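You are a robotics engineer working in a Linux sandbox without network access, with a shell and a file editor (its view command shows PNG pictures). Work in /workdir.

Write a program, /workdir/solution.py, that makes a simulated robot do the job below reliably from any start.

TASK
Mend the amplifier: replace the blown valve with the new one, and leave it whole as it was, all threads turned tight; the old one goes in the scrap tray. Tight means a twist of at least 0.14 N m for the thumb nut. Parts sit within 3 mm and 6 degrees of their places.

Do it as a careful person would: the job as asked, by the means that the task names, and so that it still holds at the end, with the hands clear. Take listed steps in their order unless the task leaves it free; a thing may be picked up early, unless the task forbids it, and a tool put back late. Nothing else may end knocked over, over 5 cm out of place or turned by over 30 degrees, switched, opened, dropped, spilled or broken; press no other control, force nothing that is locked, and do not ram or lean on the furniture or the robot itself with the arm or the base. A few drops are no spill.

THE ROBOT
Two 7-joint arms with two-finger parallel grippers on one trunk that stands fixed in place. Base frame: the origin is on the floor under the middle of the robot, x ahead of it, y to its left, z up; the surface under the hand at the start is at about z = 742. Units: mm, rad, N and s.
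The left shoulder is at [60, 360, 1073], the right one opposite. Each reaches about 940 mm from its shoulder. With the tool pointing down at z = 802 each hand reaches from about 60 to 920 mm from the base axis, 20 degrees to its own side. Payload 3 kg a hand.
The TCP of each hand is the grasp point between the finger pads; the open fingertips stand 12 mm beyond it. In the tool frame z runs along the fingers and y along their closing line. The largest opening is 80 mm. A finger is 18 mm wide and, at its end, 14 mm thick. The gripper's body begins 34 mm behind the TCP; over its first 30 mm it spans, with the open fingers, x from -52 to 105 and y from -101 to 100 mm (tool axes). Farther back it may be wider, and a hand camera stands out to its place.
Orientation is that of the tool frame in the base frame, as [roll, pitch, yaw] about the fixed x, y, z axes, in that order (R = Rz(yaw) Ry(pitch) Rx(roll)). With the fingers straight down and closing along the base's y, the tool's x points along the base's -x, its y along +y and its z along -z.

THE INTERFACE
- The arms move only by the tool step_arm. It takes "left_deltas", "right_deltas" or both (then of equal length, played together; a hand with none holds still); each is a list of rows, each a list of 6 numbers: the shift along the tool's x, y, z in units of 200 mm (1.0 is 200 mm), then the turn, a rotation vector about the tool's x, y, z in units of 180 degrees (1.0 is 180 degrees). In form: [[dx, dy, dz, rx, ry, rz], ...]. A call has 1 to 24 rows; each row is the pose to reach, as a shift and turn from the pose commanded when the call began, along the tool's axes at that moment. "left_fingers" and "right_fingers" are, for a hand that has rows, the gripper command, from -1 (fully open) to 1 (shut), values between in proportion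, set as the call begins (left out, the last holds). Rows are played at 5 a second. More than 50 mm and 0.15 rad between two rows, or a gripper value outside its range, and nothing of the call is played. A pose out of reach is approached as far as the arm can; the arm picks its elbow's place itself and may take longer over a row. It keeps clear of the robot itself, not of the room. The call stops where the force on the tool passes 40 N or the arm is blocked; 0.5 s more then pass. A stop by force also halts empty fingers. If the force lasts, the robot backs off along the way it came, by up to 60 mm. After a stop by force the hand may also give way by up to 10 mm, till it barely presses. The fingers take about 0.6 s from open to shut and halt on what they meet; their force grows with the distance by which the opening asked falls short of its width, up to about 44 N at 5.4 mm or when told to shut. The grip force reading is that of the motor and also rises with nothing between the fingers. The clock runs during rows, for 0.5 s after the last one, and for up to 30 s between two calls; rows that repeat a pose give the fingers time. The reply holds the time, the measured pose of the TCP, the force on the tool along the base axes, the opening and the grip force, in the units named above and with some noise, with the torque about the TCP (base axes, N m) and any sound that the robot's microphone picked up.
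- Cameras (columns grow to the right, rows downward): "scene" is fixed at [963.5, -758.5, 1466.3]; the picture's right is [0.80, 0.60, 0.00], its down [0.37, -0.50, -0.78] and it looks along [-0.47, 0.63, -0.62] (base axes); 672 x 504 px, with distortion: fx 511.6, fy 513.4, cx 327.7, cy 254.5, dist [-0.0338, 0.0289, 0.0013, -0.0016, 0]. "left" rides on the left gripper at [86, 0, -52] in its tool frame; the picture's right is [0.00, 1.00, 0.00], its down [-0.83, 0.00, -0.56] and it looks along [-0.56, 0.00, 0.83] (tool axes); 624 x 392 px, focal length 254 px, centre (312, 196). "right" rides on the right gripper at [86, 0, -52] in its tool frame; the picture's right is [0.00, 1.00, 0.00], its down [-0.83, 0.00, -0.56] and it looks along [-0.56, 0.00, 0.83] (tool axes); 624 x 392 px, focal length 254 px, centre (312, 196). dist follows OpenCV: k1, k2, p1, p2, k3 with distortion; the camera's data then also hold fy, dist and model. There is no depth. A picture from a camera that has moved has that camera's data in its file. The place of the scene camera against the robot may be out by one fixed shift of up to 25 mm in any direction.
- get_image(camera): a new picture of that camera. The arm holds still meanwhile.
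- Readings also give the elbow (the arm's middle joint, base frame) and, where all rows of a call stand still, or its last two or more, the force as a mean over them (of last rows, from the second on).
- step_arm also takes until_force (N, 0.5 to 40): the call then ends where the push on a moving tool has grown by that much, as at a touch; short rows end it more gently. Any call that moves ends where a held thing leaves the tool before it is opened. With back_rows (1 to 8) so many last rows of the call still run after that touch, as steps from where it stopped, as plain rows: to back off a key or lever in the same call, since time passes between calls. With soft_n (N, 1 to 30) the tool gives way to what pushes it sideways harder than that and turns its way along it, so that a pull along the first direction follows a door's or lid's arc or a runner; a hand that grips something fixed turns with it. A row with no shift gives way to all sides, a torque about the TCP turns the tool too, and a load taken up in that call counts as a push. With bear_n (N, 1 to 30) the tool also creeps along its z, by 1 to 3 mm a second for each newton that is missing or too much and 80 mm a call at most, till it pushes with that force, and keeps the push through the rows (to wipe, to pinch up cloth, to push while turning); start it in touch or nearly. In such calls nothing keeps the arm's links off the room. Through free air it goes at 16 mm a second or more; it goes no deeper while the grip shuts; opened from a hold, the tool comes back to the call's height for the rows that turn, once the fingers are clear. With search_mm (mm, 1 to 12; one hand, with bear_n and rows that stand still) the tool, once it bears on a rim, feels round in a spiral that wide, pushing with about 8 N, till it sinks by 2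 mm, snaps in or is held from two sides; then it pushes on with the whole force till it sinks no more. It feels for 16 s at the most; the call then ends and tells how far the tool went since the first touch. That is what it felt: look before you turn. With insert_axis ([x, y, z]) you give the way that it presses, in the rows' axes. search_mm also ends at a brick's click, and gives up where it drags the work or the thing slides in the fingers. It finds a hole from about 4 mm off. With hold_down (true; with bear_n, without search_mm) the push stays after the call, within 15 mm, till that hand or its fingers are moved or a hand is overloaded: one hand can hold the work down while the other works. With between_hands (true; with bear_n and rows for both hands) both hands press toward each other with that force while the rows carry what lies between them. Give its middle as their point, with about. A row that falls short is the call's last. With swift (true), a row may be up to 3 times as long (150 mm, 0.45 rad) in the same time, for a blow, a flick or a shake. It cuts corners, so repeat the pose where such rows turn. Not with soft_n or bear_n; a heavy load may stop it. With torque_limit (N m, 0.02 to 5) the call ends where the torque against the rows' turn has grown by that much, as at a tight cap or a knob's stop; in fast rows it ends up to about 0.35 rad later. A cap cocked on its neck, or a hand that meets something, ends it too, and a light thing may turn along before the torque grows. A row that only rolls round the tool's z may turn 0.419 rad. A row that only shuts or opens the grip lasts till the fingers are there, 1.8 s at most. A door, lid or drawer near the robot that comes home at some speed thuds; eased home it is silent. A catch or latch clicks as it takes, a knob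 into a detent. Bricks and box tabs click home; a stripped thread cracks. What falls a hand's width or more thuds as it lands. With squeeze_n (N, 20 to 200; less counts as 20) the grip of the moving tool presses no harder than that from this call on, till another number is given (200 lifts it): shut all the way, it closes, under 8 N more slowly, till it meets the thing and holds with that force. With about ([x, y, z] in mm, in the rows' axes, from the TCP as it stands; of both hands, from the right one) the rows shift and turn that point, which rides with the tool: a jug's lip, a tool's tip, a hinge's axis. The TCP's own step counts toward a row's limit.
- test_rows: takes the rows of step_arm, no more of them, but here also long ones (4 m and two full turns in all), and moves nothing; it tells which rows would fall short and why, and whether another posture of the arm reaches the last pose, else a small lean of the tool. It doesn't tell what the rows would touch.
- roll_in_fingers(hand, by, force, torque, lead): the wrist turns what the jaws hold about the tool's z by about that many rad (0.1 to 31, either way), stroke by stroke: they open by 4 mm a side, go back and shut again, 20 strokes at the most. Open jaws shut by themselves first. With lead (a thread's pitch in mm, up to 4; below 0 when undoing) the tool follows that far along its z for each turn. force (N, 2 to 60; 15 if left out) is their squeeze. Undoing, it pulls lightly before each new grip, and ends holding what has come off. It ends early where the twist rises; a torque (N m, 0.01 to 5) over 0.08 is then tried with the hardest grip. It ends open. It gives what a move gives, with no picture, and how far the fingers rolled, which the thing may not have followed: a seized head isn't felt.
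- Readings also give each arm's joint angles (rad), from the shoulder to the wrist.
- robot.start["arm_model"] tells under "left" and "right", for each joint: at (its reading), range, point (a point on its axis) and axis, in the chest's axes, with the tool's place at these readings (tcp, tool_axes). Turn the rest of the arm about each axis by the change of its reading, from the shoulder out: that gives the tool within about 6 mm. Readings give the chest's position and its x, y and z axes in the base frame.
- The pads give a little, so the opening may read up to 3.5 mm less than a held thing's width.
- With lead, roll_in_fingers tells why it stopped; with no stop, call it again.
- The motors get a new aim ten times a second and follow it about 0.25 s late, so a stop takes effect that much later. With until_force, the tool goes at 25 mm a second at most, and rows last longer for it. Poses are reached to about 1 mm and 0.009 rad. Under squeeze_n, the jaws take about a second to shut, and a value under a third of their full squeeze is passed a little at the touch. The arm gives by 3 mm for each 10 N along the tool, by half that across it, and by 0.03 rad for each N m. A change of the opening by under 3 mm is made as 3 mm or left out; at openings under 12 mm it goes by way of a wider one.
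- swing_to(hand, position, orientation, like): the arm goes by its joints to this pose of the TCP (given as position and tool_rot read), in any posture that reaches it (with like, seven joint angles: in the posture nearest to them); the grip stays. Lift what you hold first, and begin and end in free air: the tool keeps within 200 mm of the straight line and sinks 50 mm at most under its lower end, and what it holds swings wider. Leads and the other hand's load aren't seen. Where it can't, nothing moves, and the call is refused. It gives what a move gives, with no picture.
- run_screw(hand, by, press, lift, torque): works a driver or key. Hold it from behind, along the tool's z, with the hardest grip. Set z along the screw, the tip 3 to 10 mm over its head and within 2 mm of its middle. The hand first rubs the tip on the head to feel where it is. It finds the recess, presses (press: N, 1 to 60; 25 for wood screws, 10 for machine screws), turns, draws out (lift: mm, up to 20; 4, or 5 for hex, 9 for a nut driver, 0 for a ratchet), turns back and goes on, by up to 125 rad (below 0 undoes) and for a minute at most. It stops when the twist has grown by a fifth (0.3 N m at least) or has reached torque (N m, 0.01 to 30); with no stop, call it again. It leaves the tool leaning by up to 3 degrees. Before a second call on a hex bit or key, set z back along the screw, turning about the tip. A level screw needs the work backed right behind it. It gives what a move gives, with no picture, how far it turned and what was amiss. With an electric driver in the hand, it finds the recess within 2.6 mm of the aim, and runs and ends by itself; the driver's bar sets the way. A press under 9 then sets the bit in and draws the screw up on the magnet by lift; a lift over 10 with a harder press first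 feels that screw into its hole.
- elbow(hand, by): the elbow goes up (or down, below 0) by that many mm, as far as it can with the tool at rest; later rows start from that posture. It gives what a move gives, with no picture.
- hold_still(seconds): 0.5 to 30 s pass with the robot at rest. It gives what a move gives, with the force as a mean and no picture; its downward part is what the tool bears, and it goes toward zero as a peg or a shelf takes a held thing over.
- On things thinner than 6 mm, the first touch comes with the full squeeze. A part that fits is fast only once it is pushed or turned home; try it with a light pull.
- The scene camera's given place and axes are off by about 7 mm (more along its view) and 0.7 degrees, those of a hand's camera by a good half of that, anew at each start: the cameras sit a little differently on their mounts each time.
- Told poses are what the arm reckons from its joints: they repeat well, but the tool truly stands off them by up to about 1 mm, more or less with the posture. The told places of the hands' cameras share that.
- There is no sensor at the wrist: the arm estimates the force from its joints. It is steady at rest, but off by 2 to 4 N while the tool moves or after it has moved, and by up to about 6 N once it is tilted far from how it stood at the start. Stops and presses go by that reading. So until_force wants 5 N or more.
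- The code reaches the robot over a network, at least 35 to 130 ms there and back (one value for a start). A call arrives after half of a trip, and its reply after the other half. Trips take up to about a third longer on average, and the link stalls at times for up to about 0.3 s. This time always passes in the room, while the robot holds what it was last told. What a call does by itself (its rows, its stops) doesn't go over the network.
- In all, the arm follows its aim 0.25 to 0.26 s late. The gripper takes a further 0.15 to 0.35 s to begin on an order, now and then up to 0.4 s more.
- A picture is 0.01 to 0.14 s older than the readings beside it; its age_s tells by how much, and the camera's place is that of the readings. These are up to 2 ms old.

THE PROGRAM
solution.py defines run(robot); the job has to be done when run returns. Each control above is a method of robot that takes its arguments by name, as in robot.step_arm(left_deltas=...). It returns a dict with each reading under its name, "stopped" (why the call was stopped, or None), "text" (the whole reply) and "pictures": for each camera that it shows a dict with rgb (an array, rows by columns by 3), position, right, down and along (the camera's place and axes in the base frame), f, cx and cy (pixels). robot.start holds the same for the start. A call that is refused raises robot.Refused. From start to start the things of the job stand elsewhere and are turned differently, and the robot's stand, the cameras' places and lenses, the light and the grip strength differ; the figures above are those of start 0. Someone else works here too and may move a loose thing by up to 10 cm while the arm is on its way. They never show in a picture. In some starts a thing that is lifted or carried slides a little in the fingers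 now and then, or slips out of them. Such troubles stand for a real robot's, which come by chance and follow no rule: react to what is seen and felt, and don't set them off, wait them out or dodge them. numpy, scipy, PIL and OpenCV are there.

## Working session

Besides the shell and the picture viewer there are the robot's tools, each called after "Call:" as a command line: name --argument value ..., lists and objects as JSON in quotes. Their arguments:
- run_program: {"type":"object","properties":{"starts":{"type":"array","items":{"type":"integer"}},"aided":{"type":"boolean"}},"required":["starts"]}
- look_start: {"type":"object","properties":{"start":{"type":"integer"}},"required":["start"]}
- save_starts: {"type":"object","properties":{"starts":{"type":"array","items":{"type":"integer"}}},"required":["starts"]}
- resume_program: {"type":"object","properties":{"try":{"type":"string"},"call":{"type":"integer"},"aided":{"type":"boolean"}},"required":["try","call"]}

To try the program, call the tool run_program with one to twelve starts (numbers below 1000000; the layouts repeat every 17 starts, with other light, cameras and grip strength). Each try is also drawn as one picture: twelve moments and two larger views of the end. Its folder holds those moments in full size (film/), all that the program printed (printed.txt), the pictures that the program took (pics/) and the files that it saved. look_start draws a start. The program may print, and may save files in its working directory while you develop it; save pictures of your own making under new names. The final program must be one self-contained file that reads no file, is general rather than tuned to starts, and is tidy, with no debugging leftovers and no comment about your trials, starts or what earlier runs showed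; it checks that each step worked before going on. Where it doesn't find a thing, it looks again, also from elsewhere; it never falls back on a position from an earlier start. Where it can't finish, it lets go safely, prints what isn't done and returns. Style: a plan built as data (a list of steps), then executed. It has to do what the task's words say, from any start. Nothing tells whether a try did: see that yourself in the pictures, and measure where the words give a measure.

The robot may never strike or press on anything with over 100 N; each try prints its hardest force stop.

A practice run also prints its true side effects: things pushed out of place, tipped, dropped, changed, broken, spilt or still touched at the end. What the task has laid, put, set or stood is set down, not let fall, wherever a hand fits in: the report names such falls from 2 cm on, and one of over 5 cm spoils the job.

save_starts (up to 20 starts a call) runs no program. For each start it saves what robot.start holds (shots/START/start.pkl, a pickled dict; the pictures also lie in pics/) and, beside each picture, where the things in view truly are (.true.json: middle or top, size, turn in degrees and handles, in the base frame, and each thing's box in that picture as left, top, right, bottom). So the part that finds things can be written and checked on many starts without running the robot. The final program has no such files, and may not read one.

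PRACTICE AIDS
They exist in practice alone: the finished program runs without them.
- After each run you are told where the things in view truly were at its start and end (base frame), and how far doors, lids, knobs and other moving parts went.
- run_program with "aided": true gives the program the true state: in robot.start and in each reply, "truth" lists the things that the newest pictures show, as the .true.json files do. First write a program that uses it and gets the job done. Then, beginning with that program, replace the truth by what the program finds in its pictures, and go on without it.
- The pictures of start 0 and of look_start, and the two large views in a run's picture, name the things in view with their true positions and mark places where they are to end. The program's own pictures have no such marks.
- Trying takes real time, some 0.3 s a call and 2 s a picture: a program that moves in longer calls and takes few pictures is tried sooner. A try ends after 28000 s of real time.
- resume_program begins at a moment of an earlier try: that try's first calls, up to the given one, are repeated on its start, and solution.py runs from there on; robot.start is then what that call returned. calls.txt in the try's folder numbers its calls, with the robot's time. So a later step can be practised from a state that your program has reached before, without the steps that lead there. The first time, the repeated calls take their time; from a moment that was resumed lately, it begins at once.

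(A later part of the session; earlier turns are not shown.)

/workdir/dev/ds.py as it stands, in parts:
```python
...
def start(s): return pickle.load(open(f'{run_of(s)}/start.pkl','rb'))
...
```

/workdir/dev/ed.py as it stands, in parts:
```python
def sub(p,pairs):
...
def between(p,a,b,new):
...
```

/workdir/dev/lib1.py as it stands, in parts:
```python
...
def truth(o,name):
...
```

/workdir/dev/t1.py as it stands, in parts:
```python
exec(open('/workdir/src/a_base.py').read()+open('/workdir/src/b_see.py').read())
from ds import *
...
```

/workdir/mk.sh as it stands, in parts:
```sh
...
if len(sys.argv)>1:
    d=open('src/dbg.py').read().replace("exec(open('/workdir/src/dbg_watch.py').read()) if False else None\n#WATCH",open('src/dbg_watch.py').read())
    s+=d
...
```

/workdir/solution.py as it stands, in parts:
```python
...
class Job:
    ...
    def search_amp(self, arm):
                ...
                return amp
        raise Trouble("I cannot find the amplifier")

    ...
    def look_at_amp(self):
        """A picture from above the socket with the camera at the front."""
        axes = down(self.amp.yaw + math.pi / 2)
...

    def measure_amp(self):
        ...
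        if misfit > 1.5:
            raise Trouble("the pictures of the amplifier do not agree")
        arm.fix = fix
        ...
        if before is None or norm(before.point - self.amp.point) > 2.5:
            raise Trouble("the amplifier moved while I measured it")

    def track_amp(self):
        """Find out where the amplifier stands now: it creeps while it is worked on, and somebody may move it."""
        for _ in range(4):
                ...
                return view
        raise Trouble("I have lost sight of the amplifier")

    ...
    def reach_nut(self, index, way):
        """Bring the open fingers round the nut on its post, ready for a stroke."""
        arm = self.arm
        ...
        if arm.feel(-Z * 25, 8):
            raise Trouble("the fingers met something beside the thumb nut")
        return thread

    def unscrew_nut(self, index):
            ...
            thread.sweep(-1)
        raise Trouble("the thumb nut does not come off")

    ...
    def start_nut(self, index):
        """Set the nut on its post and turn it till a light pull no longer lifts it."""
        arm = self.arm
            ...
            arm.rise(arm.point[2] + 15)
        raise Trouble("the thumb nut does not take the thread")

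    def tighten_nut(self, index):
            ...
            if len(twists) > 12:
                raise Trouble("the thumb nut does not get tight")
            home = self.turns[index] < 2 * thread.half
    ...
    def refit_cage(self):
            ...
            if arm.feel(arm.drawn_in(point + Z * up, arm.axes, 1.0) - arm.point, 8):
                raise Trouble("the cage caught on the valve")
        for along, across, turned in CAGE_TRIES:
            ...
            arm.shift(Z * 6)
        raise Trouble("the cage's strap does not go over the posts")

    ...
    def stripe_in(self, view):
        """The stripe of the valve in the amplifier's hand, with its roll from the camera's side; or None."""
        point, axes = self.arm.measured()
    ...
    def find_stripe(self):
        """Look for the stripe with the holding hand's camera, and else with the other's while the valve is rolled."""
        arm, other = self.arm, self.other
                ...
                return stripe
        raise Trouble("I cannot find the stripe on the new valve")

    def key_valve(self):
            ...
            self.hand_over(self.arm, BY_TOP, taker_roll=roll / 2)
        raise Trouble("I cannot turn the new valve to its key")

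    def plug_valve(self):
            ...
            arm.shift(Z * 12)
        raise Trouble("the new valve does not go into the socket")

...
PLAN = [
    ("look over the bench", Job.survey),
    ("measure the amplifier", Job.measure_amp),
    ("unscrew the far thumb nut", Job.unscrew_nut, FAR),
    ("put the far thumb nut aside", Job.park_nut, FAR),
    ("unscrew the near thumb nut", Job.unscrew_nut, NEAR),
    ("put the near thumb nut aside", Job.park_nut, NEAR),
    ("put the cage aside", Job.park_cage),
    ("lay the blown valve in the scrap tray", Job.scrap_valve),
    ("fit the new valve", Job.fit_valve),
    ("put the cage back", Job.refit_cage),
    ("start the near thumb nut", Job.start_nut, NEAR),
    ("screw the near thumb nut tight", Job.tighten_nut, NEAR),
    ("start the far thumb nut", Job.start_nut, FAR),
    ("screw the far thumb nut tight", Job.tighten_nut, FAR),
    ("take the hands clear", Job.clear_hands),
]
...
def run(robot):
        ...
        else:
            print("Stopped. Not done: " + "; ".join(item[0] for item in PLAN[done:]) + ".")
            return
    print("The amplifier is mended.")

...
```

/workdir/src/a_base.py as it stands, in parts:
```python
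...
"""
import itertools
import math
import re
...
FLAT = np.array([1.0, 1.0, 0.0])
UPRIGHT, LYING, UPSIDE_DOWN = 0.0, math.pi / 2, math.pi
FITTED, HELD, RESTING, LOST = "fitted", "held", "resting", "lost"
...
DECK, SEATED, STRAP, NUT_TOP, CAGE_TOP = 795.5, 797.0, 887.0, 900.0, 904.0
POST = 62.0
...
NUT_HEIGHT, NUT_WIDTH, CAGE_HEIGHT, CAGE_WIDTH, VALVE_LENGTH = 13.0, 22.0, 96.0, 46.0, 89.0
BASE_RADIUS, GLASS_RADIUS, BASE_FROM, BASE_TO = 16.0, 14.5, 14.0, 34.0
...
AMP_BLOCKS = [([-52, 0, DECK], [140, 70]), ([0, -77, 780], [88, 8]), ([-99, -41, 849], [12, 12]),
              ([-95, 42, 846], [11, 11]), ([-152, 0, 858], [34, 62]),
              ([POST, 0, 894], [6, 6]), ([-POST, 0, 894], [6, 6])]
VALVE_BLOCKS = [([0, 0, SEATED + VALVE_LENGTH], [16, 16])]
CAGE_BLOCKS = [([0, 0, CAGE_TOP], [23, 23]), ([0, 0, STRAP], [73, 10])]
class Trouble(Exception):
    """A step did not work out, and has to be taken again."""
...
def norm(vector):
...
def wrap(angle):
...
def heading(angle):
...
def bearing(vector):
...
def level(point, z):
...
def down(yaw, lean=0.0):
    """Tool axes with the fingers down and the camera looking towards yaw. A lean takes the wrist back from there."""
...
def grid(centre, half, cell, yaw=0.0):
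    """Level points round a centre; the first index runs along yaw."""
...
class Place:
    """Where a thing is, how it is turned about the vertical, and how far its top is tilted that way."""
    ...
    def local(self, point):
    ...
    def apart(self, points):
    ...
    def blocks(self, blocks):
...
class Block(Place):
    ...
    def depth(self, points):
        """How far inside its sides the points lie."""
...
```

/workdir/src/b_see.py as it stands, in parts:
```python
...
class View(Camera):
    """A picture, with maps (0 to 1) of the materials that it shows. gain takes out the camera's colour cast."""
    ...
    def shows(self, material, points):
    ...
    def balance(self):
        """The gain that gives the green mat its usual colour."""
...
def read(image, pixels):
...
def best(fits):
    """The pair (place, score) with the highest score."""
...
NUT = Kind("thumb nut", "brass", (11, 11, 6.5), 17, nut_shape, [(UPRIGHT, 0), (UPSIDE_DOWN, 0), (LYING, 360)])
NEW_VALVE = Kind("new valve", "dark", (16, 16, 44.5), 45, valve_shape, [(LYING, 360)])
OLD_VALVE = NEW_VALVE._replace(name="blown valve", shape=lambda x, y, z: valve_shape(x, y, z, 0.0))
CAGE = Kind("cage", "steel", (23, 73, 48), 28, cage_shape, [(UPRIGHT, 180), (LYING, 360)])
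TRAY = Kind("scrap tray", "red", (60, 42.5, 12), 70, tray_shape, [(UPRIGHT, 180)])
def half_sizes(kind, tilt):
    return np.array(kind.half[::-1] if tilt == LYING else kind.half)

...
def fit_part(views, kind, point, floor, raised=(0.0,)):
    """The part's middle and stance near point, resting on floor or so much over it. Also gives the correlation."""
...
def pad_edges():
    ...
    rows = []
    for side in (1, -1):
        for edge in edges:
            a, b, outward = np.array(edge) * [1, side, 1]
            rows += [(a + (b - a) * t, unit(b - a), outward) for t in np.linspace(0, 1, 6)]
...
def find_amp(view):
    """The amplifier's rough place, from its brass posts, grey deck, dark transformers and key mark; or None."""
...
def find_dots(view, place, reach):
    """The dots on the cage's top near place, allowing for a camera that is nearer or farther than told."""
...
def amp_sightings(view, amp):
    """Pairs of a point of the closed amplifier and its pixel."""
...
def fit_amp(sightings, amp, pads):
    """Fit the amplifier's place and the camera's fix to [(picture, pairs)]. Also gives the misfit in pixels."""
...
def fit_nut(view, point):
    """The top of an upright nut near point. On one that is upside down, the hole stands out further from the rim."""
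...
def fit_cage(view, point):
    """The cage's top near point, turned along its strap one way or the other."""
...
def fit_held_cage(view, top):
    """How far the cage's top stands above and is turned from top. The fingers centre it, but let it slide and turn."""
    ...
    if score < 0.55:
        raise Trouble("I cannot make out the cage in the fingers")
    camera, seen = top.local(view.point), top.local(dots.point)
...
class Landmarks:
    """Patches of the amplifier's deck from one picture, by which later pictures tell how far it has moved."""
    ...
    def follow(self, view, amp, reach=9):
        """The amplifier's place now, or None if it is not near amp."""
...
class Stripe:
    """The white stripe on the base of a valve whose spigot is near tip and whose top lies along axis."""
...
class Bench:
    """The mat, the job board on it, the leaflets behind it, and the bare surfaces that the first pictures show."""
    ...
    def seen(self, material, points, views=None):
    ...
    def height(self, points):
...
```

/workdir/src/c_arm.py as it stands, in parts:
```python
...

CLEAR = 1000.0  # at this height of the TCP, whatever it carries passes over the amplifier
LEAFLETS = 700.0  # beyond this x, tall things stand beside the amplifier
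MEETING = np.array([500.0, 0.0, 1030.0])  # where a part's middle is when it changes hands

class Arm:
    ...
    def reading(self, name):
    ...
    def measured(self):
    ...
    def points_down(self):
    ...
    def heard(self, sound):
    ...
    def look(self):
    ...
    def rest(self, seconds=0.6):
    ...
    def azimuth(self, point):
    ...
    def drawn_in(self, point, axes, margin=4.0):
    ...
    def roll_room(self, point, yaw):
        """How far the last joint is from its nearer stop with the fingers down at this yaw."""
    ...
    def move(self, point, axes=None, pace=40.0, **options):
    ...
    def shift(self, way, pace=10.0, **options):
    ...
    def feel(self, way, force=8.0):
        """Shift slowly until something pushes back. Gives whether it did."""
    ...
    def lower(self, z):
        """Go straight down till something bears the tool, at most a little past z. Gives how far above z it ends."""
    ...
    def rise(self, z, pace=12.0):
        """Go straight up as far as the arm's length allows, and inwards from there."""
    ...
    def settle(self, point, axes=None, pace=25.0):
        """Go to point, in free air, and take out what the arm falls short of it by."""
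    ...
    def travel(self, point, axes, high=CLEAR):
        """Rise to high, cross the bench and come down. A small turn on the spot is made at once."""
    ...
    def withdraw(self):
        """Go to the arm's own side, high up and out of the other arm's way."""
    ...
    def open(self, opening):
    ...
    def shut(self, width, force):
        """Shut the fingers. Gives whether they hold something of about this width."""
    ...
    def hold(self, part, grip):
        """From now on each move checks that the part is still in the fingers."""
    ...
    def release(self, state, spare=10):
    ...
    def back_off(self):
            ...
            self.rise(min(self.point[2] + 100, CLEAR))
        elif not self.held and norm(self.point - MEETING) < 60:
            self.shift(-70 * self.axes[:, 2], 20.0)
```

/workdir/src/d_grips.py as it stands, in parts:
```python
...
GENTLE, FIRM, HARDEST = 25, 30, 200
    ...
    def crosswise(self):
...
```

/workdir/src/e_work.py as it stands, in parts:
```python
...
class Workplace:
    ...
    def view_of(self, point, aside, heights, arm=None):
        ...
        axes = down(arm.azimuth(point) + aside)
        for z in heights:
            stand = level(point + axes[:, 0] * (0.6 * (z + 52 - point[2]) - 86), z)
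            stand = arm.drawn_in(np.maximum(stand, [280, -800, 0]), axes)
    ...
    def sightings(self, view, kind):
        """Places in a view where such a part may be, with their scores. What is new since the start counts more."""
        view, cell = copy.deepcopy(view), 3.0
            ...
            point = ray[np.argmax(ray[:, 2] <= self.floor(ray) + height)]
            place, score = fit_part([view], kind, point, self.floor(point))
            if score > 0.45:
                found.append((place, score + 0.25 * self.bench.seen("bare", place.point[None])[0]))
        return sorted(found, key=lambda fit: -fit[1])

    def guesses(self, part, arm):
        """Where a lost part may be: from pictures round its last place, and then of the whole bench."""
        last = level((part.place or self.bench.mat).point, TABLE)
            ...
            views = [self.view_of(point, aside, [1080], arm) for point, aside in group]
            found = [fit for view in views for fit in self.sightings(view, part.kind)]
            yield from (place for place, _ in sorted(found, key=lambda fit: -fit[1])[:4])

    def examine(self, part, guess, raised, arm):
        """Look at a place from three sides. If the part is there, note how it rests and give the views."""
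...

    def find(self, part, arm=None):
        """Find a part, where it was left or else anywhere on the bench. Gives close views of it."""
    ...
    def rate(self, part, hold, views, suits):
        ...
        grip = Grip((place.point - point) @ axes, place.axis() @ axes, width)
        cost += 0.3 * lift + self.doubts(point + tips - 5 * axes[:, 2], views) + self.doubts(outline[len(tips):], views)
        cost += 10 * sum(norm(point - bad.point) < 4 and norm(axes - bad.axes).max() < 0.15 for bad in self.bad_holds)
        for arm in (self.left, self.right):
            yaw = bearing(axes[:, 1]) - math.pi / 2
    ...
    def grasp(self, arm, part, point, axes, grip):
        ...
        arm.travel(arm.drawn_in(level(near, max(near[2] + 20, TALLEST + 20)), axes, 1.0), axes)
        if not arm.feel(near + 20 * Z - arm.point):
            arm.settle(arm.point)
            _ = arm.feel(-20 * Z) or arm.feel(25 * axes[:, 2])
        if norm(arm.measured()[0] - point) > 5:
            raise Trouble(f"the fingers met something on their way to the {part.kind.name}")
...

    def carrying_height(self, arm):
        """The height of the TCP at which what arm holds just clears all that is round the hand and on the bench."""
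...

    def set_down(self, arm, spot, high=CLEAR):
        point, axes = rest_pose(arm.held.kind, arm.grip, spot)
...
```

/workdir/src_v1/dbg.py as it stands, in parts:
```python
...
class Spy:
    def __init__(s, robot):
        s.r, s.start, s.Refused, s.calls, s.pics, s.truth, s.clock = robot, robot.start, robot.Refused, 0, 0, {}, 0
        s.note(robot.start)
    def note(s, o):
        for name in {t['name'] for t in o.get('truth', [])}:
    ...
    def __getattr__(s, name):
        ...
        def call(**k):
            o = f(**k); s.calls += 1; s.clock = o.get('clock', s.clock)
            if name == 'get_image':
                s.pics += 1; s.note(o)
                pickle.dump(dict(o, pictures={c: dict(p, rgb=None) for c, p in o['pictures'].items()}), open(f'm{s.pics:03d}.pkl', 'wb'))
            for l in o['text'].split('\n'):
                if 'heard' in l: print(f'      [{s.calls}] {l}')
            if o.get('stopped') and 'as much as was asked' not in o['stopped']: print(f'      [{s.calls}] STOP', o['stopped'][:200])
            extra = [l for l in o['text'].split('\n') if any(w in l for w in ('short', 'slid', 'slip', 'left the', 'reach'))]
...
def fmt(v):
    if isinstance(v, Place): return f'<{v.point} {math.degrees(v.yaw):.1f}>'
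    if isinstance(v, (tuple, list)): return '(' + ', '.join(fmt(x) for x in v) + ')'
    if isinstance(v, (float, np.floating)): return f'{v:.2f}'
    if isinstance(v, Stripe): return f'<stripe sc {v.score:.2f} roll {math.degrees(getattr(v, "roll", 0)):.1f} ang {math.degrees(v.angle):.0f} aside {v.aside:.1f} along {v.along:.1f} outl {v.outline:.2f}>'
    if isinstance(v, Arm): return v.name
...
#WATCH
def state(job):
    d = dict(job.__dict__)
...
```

```bash
cd /workdir/dev; python - <<'E'
from ed import *
p='/workdir/src/a_base.py'
sub(p,[("import itertools\n","import copy\nimport itertools\n")])
p='/workdir/src/b_see.py'
sub(p,[("kind.half[::-1] if tilt == LYING else kind.half","kind.half[::-1] if abs(tilt - LYING) < 0.7 else kind.half")])
s=open(p).read()
s+='''
    def lay(self, place):
        """The place of a lying valve, sloping as the surfaces under it make it."""
        along = np.arange(BASE_FROM, VALVE_LENGTH - GLASS_RADIUS)
        least = np.where(along <= BASE_TO, 0, GLASS_RADIUS - BASE_RADIUS) - self.height(place.point)
        along, slopes = along - VALVE_LENGTH / 2, np.linspace(-0.3, 0.3, 61)
        rests = (least + self.height(place(np.outer(along, X))) - slopes[:, None] * along).max(1)
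        return Place(place(Z * rests.min()), place.yaw, LYING - math.atan(slopes[rests.argmin()]))
'''
open(p,'w').write(s)
p='/workdir/src/c_arm.py'
sub(p,[("norm(self.point - MEETING) < 60","norm(self.point - MEETING) < 75"),
("CLEAR = 1000.0  # at this height of the TCP, whatever it carries passes over the amplifier\n",
 "CLEAR = 1000.0  # at this height of the TCP, whatever it carries passes over the amplifier\nNUT_CLEAR = 925.0  # and at this one, a thumb nut\n")])
p='/workdir/src/d_grips.py'
sub(p,[('''        for side in (1, -1):
            yield place.point + Z * grip.middle[2], down(place.yaw + side * math.pi / 2), grip.width, 0.0
''','''        for side, cost in ((-1, 0.0), (1, 20.0)):
            yield place.point + Z * grip.middle[2], down(place.yaw + side * math.pi / 2), grip.width, cost
''')])
p='/workdir/src/e_work.py'
between(p,"    def carrying_height","    def set_down","")
sub(p,[('''        for z in heights:
''','''        for z in (z for z in heights if z > point[2] + 60):
'''),
('''        """Places in a view where such a part may be, with their scores. What is new since the start counts more."""''',
 '''        """Places in a view where such a part may be, with their scores."""'''),
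('''            place, score = fit_part([view], kind, point, self.floor(point))
            if score > 0.45:
                found.append((place, score + 0.25 * self.bench.seen("bare", place.point[None])[0]))
        return sorted(found, key=lambda fit: -fit[1])
''','''            found.append(fit_part([view], kind, point, self.floor(point)))
        return [(place, score) for place, score in found if score > 0.45]
'''),
('''        """Where a lost part may be: from pictures round its last place, and then of the whole bench."""''',
 '''        """Where a lost part may be, round its last place and then further off. Spots that were bare count more."""'''),
('''            found = [fit for view in views for fit in self.sightings(view, part.kind)]
''','''            found = [(place, score + 0.25 * self.bench.seen("bare", place.point[None])[0])
                     for view in views for place, score in self.sightings(view, part.kind)]
'''),
('''self.doubts(point + tips - 5 * axes[:, 2], views) + self.doubts(outline[len(tips):], views)
''','''self.doubts(point + tips - 5 * axes[:, 2], views)
        cost += 0.5 * self.doubts(outline[len(tips):], views + self.bench.views)
'''),
('''        if not arm.feel(near + 20 * Z - arm.point):
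            arm.settle(arm.point)
            _ = arm.feel(-20 * Z) or arm.feel(25 * axes[:, 2])
''','''        if not arm.feel(near - arm.point):
            arm.settle(near)
            arm.feel(25 * axes[:, 2])
'''),
])
between(p,"    def examine","    def find(",'''    def examine(self, part, guess, raised, arm=None, stances=None):
        """Look at a place from three sides. If the part is there, note how it rests and give the views."""
        kind, floor = part.kind._replace(stances=stances or part.kind.stances), self.floor(guess.point)
        top = level(guess.point, floor + 2 * half_sizes(kind, guess.tilt)[2])
        views = [self.view_of(top, aside, [880, 930, CLEAR, 1060], arm) for aside in (-1.2, 0.0, 1.2)]
        place, score = fit_part(views, kind, top, floor, raised)
        if part.kind is CAGE:
            dots, match = best(fit_cage(view, level(top, floor + CAGE_HEIGHT)) for view in views)
            if match > 0.7 or place.tilt == UPRIGHT:
                yaw = part.place.yaw + wrap(2 * (dots.yaw - part.place.yaw) + math.pi) / 2
                place, score = Place(dots(-Z * CAGE_HEIGHT / 2), yaw), match
        elif part.kind is not NUT and place.tilt == LYING:
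            place = self.bench.lay(place)
        if score < 0.6:
            return None
        part.place = place
        return views

''')
E
cat > /workdir/src/f_job.py <<'E'
# ---------------------------------------------------------------------------------------------------- the job

NEAR, FAR = 0, 1
NUT_TRIES = [(0, 0), (0, 0), (2, 0), (-2, 0), (0, 2), (0, -2)]
SOCKET_TRIES = [(0, 0), (2.5, 0), (-2.5, 0), (0, 2), (0, -2), (5, 0), (-5, 0)]
CAGE_TRIES = sorted(itertools.product((0, 1.5, -1.5, 3, -3), (0, 1.5, -1.5), (0, 0.02, -0.02)),
                    key=lambda shift: math.hypot(shift[0], abs(shift[1]) + POST * abs(shift[2])))[:21]


class Job(Workplace):
    """The steps of the repair. Each of them can be taken again after a trouble."""

    def __init__(self, robot):
        super().__init__(robot)
        self.cage, self.tray = Part(CAGE, FITTED, CAGE_BLOCKS), Part(TRAY)
        self.old, self.new = Part(OLD_VALVE, FITTED, VALVE_BLOCKS), Part(NEW_VALVE, LOST, VALVE_BLOCKS)
        self.nuts = self.landmarks = None
        self.cage_home = self.cage_seen = None  # the hand's first pose on the cage, and how the cage showed in it
        self.key_error = 0.0

    # -- the bench and the amplifier

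    def survey(self):
        views = []
        for arm, spots in ((self.right, [(400, -400), (400, -600)]), (self.left, [(380, 470), (450, 100), (640, 130)])):
            for x, y in spots:
                arm.move(np.array([x, y, 1100.0]), down(0.0), 45.0)
                view = arm.look()
                arm.gain = arm.gain * view.balance()
                views.append(View(view.data, arm.fix, arm.gain))
        self.amp = find_amp(views[-1]) or self.search_amp(self.left)
        self.bench = Bench(views, self.amp.blocks(AMP_BLOCKS)[0])
        ends = [self.amp(X * side * POST) for side in (1, -1)]
        self.arm = min((self.left, self.right), key=lambda arm: max(norm((end - arm.shoulder) * FLAT) for end in ends))
        posts = sorted((X * POST, -X * POST), key=lambda post: norm(self.amp(post) - self.arm.shoulder))
        self.nuts = [Nut(post) for post in posts]
        self.parts = [self.cage, self.tray, self.old, self.new, *self.nuts]
        for part in (self.tray, self.new):
            found = [(place, score) for view in views[:2] for place, score in self.sightings(view, part.kind)
                     if score > 0.6 and self.bench.mat.depth(place.point) > -30]
            if found:
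                part.state, part.place = RESTING, best(found)[0]

    def search_amp(self, arm):
        for x, y in ((670, 100), (640, 280), (640, -80), (500, 100)):
            arm.travel(np.array([x, y * arm.side, 1060.0]), down(0.0))
            amp = find_amp(arm.look())
            if amp:
                return amp
        raise Trouble("I cannot find the amplifier")

    def look_at_amp(self):
        """A picture from above the socket with the camera at the front."""
        arm, axes = self.use(self.arm), down(self.amp.yaw + math.pi / 2)
        arm.travel(arm.drawn_in(self.amp(Z * CLEAR), axes), axes)
        return arm.look()

    def measure_amp(self):
        """Measure the amplifier's place and that of the hand's camera together."""
        arm = self.arm
        arm.open(80)
        first = self.look_at_amp()
        self.amp = find_amp(first) or self.search_amp(arm)
        sightings = []
        for aside in (0.0, -0.7, 0.7):
            axes = down(self.amp.yaw + math.pi / 2 + aside)
            arm.move(arm.drawn_in(self.amp(Z * 940) + axes[:, 0] * 35, axes), axes)
            view = arm.look()
            sightings.append((view.data, amp_sightings(view, self.amp)))
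        if sum(len(pairs) for _, pairs in sightings) < 22:
            raise Trouble("I cannot make out the cage")
        self.amp, fix, misfit = fit_amp(sightings, self.amp, arm.pads)
        if misfit > 1.5:
            raise Trouble("the pictures of the amplifier do not agree")
        arm.fix = fix
        self.landmarks = Landmarks(self.look_at_amp(), self.amp)
        before = self.landmarks.follow(View(first.data, fix, arm.gain), self.amp)
        if before is None or norm(before.point - self.amp.point) > 2.5:
            raise Trouble("the amplifier moved while I measured it")

    def track_amp(self):
        """Find out where the amplifier stands now: it creeps while it is worked on, and somebody may move it."""
        for _ in range(4):
            view = self.look_at_amp()
            amp = self.landmarks.follow(view, self.amp)
            near = amp is not None and norm(amp.point - self.amp.point) < 4
            self.amp = amp or find_amp(view) or self.search_amp(self.arm)
            if near:
                return view
        raise Trouble("I have lost sight of the amplifier")

    # -- the thumb nuts

    def thread(self, nut):
        """The thread of the nut's post, with the nut at the height that its turns so far give it."""
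        return Thread(self.arm, self.amp(nut.post + Z * (NUT_TOP + min(nut.turns * PITCH / math.tau, THREAD))))

    def gate(self, nut):
        """The point before its post by which a nut comes and goes, so that it is not carried over the amplifier."""
        return self.amp(nut.post + [0, -100, NUT_CLEAR])

    def reach_nut(self, nut, way):
        """Bring the open fingers round the nut on its post, ready for a stroke."""
        arm = self.arm
        arm.open(34)
        self.track_amp()
        thread = self.thread(nut)
        arm.travel(*thread.pose(-way * thread.half, 25))
        arm.settle(arm.point)
        if arm.feel(-Z * 25):
            raise Trouble("the fingers met something beside the thumb nut")
        return thread

    def unscrew_nut(self, index):
        nut = self.nuts[index]
        thread = self.reach_nut(nut, 1)
        while nut.turns < 12 * math.tau:
            thread.shut(HARDEST if nut.turns < math.pi else GENTLE)
            nut.turns += thread.stroke(1)
            if nut.turns > 4 * math.tau and thread.is_free():
                self.arm.hold(nut, nut_grip(thread.lean))
                return
            thread.go_back(1)
        raise Trouble("the thumb nut does not come off")

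    def suits_nut(self, nut):
        lean = self.thread(nut).lean
        return lambda arm, grip: arm is self.arm and grip.width == NUT_WIDTH and abs(grip.lean() - lean) < 0.01

    def take_nut(self, nut):
        """Take up a loose nut, from the bench or, if it has fallen back there, from its post."""
        if nut.state == LOST:
            view, thread = self.track_amp(), self.thread(nut)
            top, score = fit_nut(view, thread.top)
            if score > 0.7 and top.apart(thread.top) < 12:
                thread.top = thread.top if top.apart(thread.top) < 5 else top.point
                self.grasp(self.arm, nut, *thread.pose(0.0), nut_grip(thread.lean))
                self.arm.shift(Z * 4)
                return
        views = self.find(nut)
        self.pick(nut, nut_holds(nut.place, self.thread(nut).lean), views, self.suits_nut(nut))

    def at_post(self, nut):
        return self.arm.held is nut and Place(self.amp(nut.post)).apart(self.arm.point) < 20

    def park_nut(self, index):
        nut = self.nuts[index]
        if not self.holder():
            self.take_nut(nut)
        if self.at_post(nut):
            self.arm.shift(Z * 5)
            self.arm.move(self.gate(nut), pace=25.0)
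        self.put_aside(NUT_CLEAR)

    def start_nut(self, index):
        """Set the nut on its post and turn it till a light pull no longer lifts it."""
        arm, nut = self.arm, self.nuts[index]
        self.track_amp()
        self.fetch(nut, lambda: self.take_nut(nut), self.suits_nut(nut))
        for x, y in NUT_TRIES:
            thread = self.thread(nut)
            thread.top = thread.top + [x, y, 0]
            point, axes = thread.pose(thread.half, 8)
            arm.travel(level(point, NUT_CLEAR) if self.at_post(nut) else self.gate(nut), axes, NUT_CLEAR)
            arm.settle(point, pace=20.0)
            above = arm.lower(point[2] - 8)
            if abs(above) < 5:
                thread.top = thread.top + Z * (above - 1.2)
                turned = thread.stroke(-1)
                if not thread.is_free():
                    nut.turns = THREAD / PITCH * math.tau - turned
                    arm.release(FITTED, 12)
                    arm.rise(arm.point[2] + 25)
                    return
            arm.rise(NUT_CLEAR)
        self.park_nut(index)
        raise Trouble("the thumb nut does not take the thread")

    def tighten_nut(self, index):
        """Run the nut down. It is tight when it has stood the twist three times running, with the hardest grip."""
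        nut, firm = self.nuts[index], 0
        thread = self.reach_nut(nut, -1)
        while nut.turns > 2 * thread.half:
            thread.shut(GENTLE)
            nut.turns -= thread.stroke(-1)
            thread.go_back(-1)
        for _ in range(15):
            thread.shut(HARDEST)
            firm = firm + 1 if thread.sweep(-1, torque_limit=TIGHT) else 0
            thread.stroke(-1)
            thread.go_back(-1)
            if firm == 3:
                nut.turns = 0.0
                self.arm.rise(self.arm.point[2] + 25)
                return
        raise Trouble("the thumb nut does not get tight")

    # -- the cage

    def cage_in_hand(self):
        view, (point, _) = self.arm.look(), self.arm.measured()
        return fit_held_cage(view, Place(point + Z * (CAGE_HEIGHT / 2 - end_grip(CAGE).middle[2]), self.arm.yaw()))

    def suits_cage(self, arm, grip):
        return arm is self.arm and not grip.crosswise() and arm.points_down()

    def stands_on_amp(self):
        view = self.track_amp()
        return self.cage.state == FITTED or find_dots(view, Place(self.amp(Z * CAGE_TOP), self.amp.yaw), 16)[1] > 0.6

    def take_cage(self):
        arm, grip = self.arm, end_grip(CAGE)
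        if self.cage.state == RESTING or not self.stands_on_amp():
            views = self.find(self.cage)
            self.pick(self.cage, rod_holds(CAGE, self.cage.place), views, self.suits_cage)
            return
        yaw = max((self.amp.yaw, self.amp.yaw + math.pi), key=lambda yaw: arm.roll_room(self.amp.point, yaw))
        point = self.amp(Z * (CAGE_TOP - CAGE_HEIGHT / 2 + grip.middle[2]))
        self.grasp(arm, self.cage, point, down(yaw), grip)
        if self.cage_seen is None:
            self.cage_seen = self.cage_in_hand()
            self.cage_home = Place(self.amp.local(arm.measured()[0]), yaw - self.amp.yaw)
        arm.rise(point[2] + 15, 4.0)
        arm.rise(CLEAR)

    def park_cage(self):
        if not self.holder():
            self.take_cage()
        self.put_aside()

    def refit_cage(self):
        """Bring the cage back to the very pose that it was taken from, allowing for how it now lies in the fingers."""
        arm = self.arm
        self.track_amp()
        self.fetch(self.cage, self.take_cage, self.suits_cage)
        home = Place(self.amp(self.cage_home.point), self.amp.yaw + self.cage_home.yaw)
        arm.travel(arm.drawn_in(level(home.point, CLEAR), down(home.yaw)), down(home.yaw))
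        slid, turned = self.cage_in_hand() - self.cage_seen
        arm.settle(arm.drawn_in(home(Z * (90 - slid)), arm.axes, 1.0), down(home.yaw - turned), 10.0)
        for up in (60, 18):
            if arm.feel(arm.drawn_in(home(Z * (up - slid)), arm.axes, 1.0) - arm.point):
                raise Trouble("the cage caught on the valve")
        for along, across, more in CAGE_TRIES:
            arm.settle(home([along, across, 16 - slid]), down(home.yaw - turned + more), 8.0)
            arm.lower(home.point[2] - slid)
            slid, turned = self.cage_in_hand() - self.cage_seen
            if arm.measured()[0][2] + slid < home.point[2] + 2.5:
                arm.release(FITTED, 20)
                arm.rise(arm.point[2] + 40)
                return
            arm.shift(Z * 6)
        raise Trouble("the cage's strap does not go over the posts")

    # -- the valves

    def take_valve(self, valve, suits):
        """Pull a valve from the socket, or take it up from wherever it stands or lies."""
        arm, grip, views = self.arm, end_grip(valve.kind), None
        if valve.state == FITTED:
            self.track_amp()
            point = self.amp(Z * (SEATED + VALVE_LENGTH / 2 + grip.middle[2]))
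            self.grasp(arm, valve, point, down(self.amp.yaw + math.pi / 2), grip)
            arm.rise(point[2] + 30, 3.0)
            arm.move(self.amp([0, -95, point[2] + 60]), pace=25.0)
            return
        if valve.state == LOST and valve.place and self.amp.apart(valve.place.point) < 40:
            views = self.examine(valve, self.amp, [1.5, 7, 13], arm, [(UPRIGHT, 0)])
        if views:
            valve.place = Place(valve.place.point, self.amp.yaw + math.pi)
        views = views or self.find(valve)
        self.pick(valve, rod_holds(valve.kind, valve.place), views, suits)

    def find_tray(self, arm=None):
        """Find the scrap tray. Gives whether something lies in it."""
        views = self.find(self.tray, arm)
        self.tray.state = RESTING
        inside = grid(self.tray.place.point, (45, 25), 3.0, self.tray.place.yaw)
        return np.mean([view.shows("steel", inside) for view in views]) > 0.1

    def scrap_valve(self):
        def suits(_, grip):
            return grip.passable()

        if self.old.state in (RESTING, LOST) and self.find_tray():
            self.old.state, self.old.place = RESTING, Place(self.tray.place.point, self.tray.place.yaw, LYING)
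            return
        self.fetch(self.old, lambda: self.take_valve(self.old, suits), suits)
        arm = self.right
        self.bring_to(arm, crosswise=True)
        self.find_tray(arm)
        tray = self.tray.place
        floor = level(tray.point, self.bench.height(grid(tray.point, 30, 30, tray.yaw)).max() + 3)

        def room(spot):
            point, axes = rest_pose(OLD_VALVE, arm.grip, spot)
            return min(arm.roll_room(point, spot.yaw), 0.5) + 0.3 * self.is_clear(point + HAND @ axes.T, 10)

        self.set_down(arm, max((Place(floor, tray.yaw + more) for more in (0, math.pi)), key=room))
        if not self.find_tray():
            raise Trouble("the blown valve does not lie in the scrap tray")

    def stripe_in(self, view):
        """The stripe of the valve in the amplifier's hand, with its roll from the camera's side; or None."""
        point, axes = self.arm.measured()
        stripe = Stripe(view, point + axes[:, 2] * (self.arm.grip.middle[2] + VALVE_LENGTH / 2), -axes[:, 2])
        stripe.roll = bearing(stripe.direction @ axes)
        return stripe if stripe.score > 0.45 else None

    def find_stripe(self):
        """Look for the stripe with the holding hand's camera, and else with the other's while the valve is rolled."""
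        arm, other = self.arm, self.partner(self.arm)
        stripe = self.stripe_in(arm.look())
        if stripe:
            return stripe
        self.come_to_meeting(arm, arm.grip)
        other.open(80)
        self.come_to_meeting(other, end_grip(NEW_VALVE, -1), back=70.0)
        other.shift(60 * other.axes[:, 2], 20.0)
        for roll in (2.1, -2.1, 1.05, -1.05, 0.0):
            arm.move(*self.meeting_pose(arm, arm.grip, roll))
            arm.rest()
            stripe = self.stripe_in(other.look())
            if stripe:
                other.shift(-60 * other.axes[:, 2], 20.0)
                return stripe
        raise Trouble("I cannot find the stripe on the new valve")

    def key_valve(self):
        """Take the valve afresh, with the other hand's help, till it sits right and its stripe faces the camera."""
        arm = self.arm
        for _ in range(3):
            stripe = self.find_stripe()
            if abs(stripe.along) > 5:
                arm.grip = arm.grip._replace(middle=arm.grip.middle - Z * stripe.along)
            if abs(stripe.roll) < 0.45 and abs(arm.grip.middle[2] - end_grip(NEW_VALVE).middle[2]) < 5:
                return
            self.hand_over(giver_roll=-stripe.roll / 2)
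            self.hand_over(taker_roll=stripe.roll / 2)
        raise Trouble("I cannot turn the new valve to its key")

    def plug_valve(self):
        arm = self.arm
        stripe = self.stripe_in(self.track_amp())
        if stripe is None:
            raise Trouble("I cannot find the stripe on the new valve")
        axes = down(self.amp.yaw + math.pi / 2 + stripe.roll - self.key_error)
        point = self.amp(Z * (SEATED + VALVE_LENGTH / 2 + arm.grip.middle[2])) - axes @ (stripe.offset @ arm.axes)
        inward = -heading(arm.azimuth(point))
        for x, y in SOCKET_TRIES:
            arm.settle(point + axes @ [x, y, 0] + Z * 24, axes)
            arm.feel(-Z * 30, 7.0)
            arm.feel(inward * 3 - Z * 30, 22.0)
            if arm.heard("snap"):
                arm.settle(level(point, arm.measured()[0][2]))
                arm.release(FITTED, 15)
                arm.rise(point[2] + 40)
                return
            arm.shift(Z * 12)
        raise Trouble("the new valve does not go into the socket")

    def fit_valve(self):
        def suits(arm, grip):
            return grip.passable() and (arm is self.arm) == (grip.end() > 0)

        self.fetch(self.new, lambda: self.take_valve(self.new, suits), suits)
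        self.bring_to(self.arm, crosswise=False)
        self.key_valve()
        self.plug_valve()
        stripe = Stripe(self.arm.look(), self.amp(Z * SEATED), Z)
        off_key = wrap(bearing(stripe.direction) - self.amp.yaw + math.pi / 2)
        if stripe.score > 0.45 and (abs(off_key) > 0.08 or stripe.along > 6):
            self.key_error += np.clip(off_key / 2, -0.07, 0.07)
            raise Trouble("the new valve does not sit true in the socket")

    # -- getting clear

    def back_off(self):
        for arm in sorted((self.left, self.right), key=lambda arm: bool(arm.held)):
            arm.back_off()

    def clear_hands(self):
        if self.holder():
            self.put_aside()
        for arm in (self.left, self.right):
            arm.withdraw()


Step = namedtuple("Step", "name action arguments", defaults=[()])
PLAN = [
    Step("look over the bench", Job.survey),
    Step("measure the amplifier", Job.measure_amp),
    Step("unscrew the far thumb nut", Job.unscrew_nut, [FAR]),
    Step("put the far thumb nut aside", Job.park_nut, [FAR]),
    Step("unscrew the near thumb nut", Job.unscrew_nut, [NEAR]),
    Step("put the near thumb nut aside", Job.park_nut, [NEAR]),
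    Step("put the cage aside", Job.park_cage),
    Step("lay the blown valve in the scrap tray", Job.scrap_valve),
    Step("fit the new valve", Job.fit_valve),
    Step("put the cage back", Job.refit_cage),
    Step("start the near thumb nut", Job.start_nut, [NEAR]),
    Step("screw the near thumb nut tight", Job.tighten_nut, [NEAR]),
    Step("start the far thumb nut", Job.start_nut, [FAR]),
    Step("screw the far thumb nut tight", Job.tighten_nut, [FAR]),
    Step("take the hands clear", Job.clear_hands),
]
ATTEMPTS = 6


def carry_out(step, job, refused):
    """Take a step, and after a trouble take it again. Gives whether it worked."""
    for attempt in range(ATTEMPTS):
        try:
            if attempt:
                job.back_off()
            step.action(job, *step.arguments)
            return True
        except (Trouble, refused) as trouble:
            print(f"Trouble while I tried to {step.name}: {trouble}.")
    return False


def run(robot):
    job = Job(robot)
    for done, step in enumerate(PLAN):
        if not carry_out(step, job, robot.Refused):
            for last in (Step("get clear", Job.back_off), Step("let go", Job.clear_hands)):
                carry_out(last, job, robot.Refused)
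            print("Stopped. Not done: " + "; ".join(left.name for left in PLAN[done:]) + ".")
            return
    print("The amplifier is mended.")
E
cd /workdir; cat > src/dbg_watch.py <<'E'
NAME = {'thumb nut': 'thumb nut', 'cage': 'valve cage', 'new valve': 'new valve', 'blown valve': 'blown valve', 'scrap tray': 'scrap tray'}
watch(G, 'fit_amp', lambda r, si, *a: f'{fmt(r[0])} rms {r[2]:.2f} n {[len(p) for _, p in si]} truth {TT("valve cage")}')
watch(Job, 'survey', lambda r, j: f'arm {j.arm.name} amp {fmt(j.amp)} tray {fmt(j.tray.place)} valve {fmt(j.new.place)} pads {j.left.pads.score:.2f} {j.right.pads.score:.2f} gap {j.bench.gap} back {j.bench.back:.0f}')
watch(Landmarks, 'follow', lambda r, *a: f'{fmt(r)} cage {TT("valve cage")} nuts {TT("thumb nut")} new {TT("new valve")}')
watch(Workplace, 'parking', lambda r, *a: fmt(r))
watch(Workplace, 'sightings', lambda r, j, v, k: f'{k.name} {fmt(r)}')
watch(G, 'fit_part', lambda r, v, k, p, f, *a: f'{k.name} {fmt(r)} floor {f} truth {TT(NAME[k.name], p)}' if len(v) > 1 else '')
watch(Workplace, 'examine', lambda r, j, p, g, *a: f'{p.kind.name} guess {fmt(g)} -> {fmt(p.place) if r else None}')
watch(Job, 'find_tray', lambda r, j, *a: f'{r} old {TT("blown valve")}')
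_grasp = Workplace.grasp
def grasp(j, arm, part, point, axes, grip):
    c = [h.cost for h in j.bad_holds[-1:] if h.point is point]
    print(f'    [{SPY.calls}] grasp {arm.name} {part.kind.name} at {point} yaw {math.degrees(bearing(axes[:, 1])) - 90:.0f} z-axis {np.round(axes[:, 2] * 100)} middle {grip.middle} lean {math.degrees(grip.lean()):.0f} w {grip.width} cost {fmt(c)}')
    return _grasp(j, arm, part, point, axes, grip)
Workplace.grasp = grasp
watch(Arm, 'can_take', lambda r, a, p, x: '' if r else f'no {a.name} {p}')
watch(Arm, 'lower', lambda r, a, *x: f'{r:.1f} {st(a)}')
watch(Arm, 'feel', lambda r, a, w, *x: f'touched {st(a)}' if r and (len(x) == 0 or x[0] != 6) else '')
watch(Arm, 'take', lambda r, a, *x: st(a))
watch(Arm, 'shut', lambda r, a, w, f: '' if r else st(a))
watch(Thread, 'is_free', lambda r, t: f'{r} {t.top} {st(t.arm)}' if r else '')
watch(Thread, 'sweep', lambda r, t, *a, **k: f'{r} at {math.degrees(t.half - wrap(t.arm.yaw() - t.yaw)):.0f} top {t.top} T {np.array(t.arm.reading("wrist_torque")) * 100} ff {t.arm.reading("finger_force")} | {str(t.arm.reply["stopped"])[:150] if SPY.once("tq" if r else None) else ""}' if k else '')
watch(G, 'fit_nut', lambda r, v, p: f'{fmt(r)} beyond {r[0].beyond:.2f} truth {TT("thumb nut", p)}')
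watch(G, 'fit_cage', lambda r, v, p: f'{fmt(r)}')
watch(G, 'fit_held_cage', lambda r, v, p: f'above {r[0]:.2f} turn {math.degrees(r[1]):.2f} truth {TT("valve cage")}')
watch(Stripe, '__init__', lambda r, s, v, t, a: f'{fmt(s)} off_key {math.degrees(wrap(bearing(s.direction) - JOB.amp.yaw + math.pi / 2)):.1f} truth {TT("new valve")}')
watch(Job, 'stripe_in', lambda r, *a: f'roll {math.degrees(r.roll):.1f}' if r else '')
E
python - <<'E'
import sys; sys.path.insert(0,'dev')
from ed import *
p='src/dbg.py'
sub(p,[("{math.degrees(v.yaw):.1f}>'","{math.degrees(v.yaw):.1f}' + (f' t{math.degrees(v.tilt):.0f}>' if v.tilt else '>')"),
(' roll {math.degrees(getattr(v, "roll", 0)):.1f}',''),(" outl {v.outline:.2f}",""),
("    def note(s, o):","    def once(s, key):\n        new = key is not None and key not in s.seen; s.seen.add(key); return new\n    def note(s, o):"),
("        s.note(robot.start)\n","        s.seen = set(); s.note(robot.start)\n"),
("            o = f(**k); s.calls += 1; s.clock = o.get('clock', s.clock)\n","            o = f(**k); s.calls += 1\n            if name == 'test_rows':\n                if 'every row' not in o['text']: print(f'      [{s.calls}] TEST', o['text'][:160].replace('\\n', ' | '))\n                return o\n            s.clock = o.get('clock', s.clock)\n"),
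("and 'as much as was asked' not in o['stopped']","and 'as much as was asked' not in o['stopped'] and 'torque_limit' not in k"),
])
between(p,"def state(job):",None,'''def truth_now():
    for c in ('scene', 'left', 'right'): SPY.get_image(camera=c)
    print('      truth', {n: [(t['centre'], t['yaw'], t['tilt']) for t in SPY.truth.get(n, [])] for n in ('thumb nut', 'valve cage', 'new valve', 'blown valve', 'scrap tray')})
_run = run
def run(robot):
    global SPY
    SPY = Spy(robot); pickle.dump({k: v for k, v in robot.start.items() if k != 'pictures'}, open('start.pkl', 'wb'))
    for i, step in enumerate(PLAN):
        def wrapped(job, *a, step=step, i=i):
            global JOB; JOB = job
            print(f'{i} {step.name} (call {SPY.calls}, pic {SPY.pics}, t {SPY.clock})')
            try: return step.action(job, *a)
            except Exception as e:
                print('   !!', type(e).__name__, e, '|', ' < '.join(f'{f.name}:{f.lineno}' for f in traceback.extract_tb(e.__traceback__)[::-1][:7] if f.name != 'g'))
                for arm in (job.left, job.right): print('     ', st(arm), arm.reading('joint angles'))
                truth_now()
                raise
        PLAN[i] = step._replace(action=wrapped)
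    _run(SPY)
    print('END', SPY.calls, SPY.pics, SPY.clock)
''')
E
./mk.sh && python -m pyflakes solution.py; awk 'length>120' solution.py; wc -l solution.py; ./mk.sh dbg
```

```text
    """Points on the outline of the two open finger pads in the tool frame, with each edge's direction and outer side."""
1701 solution.py
python3.13: No module named pyflakes
```

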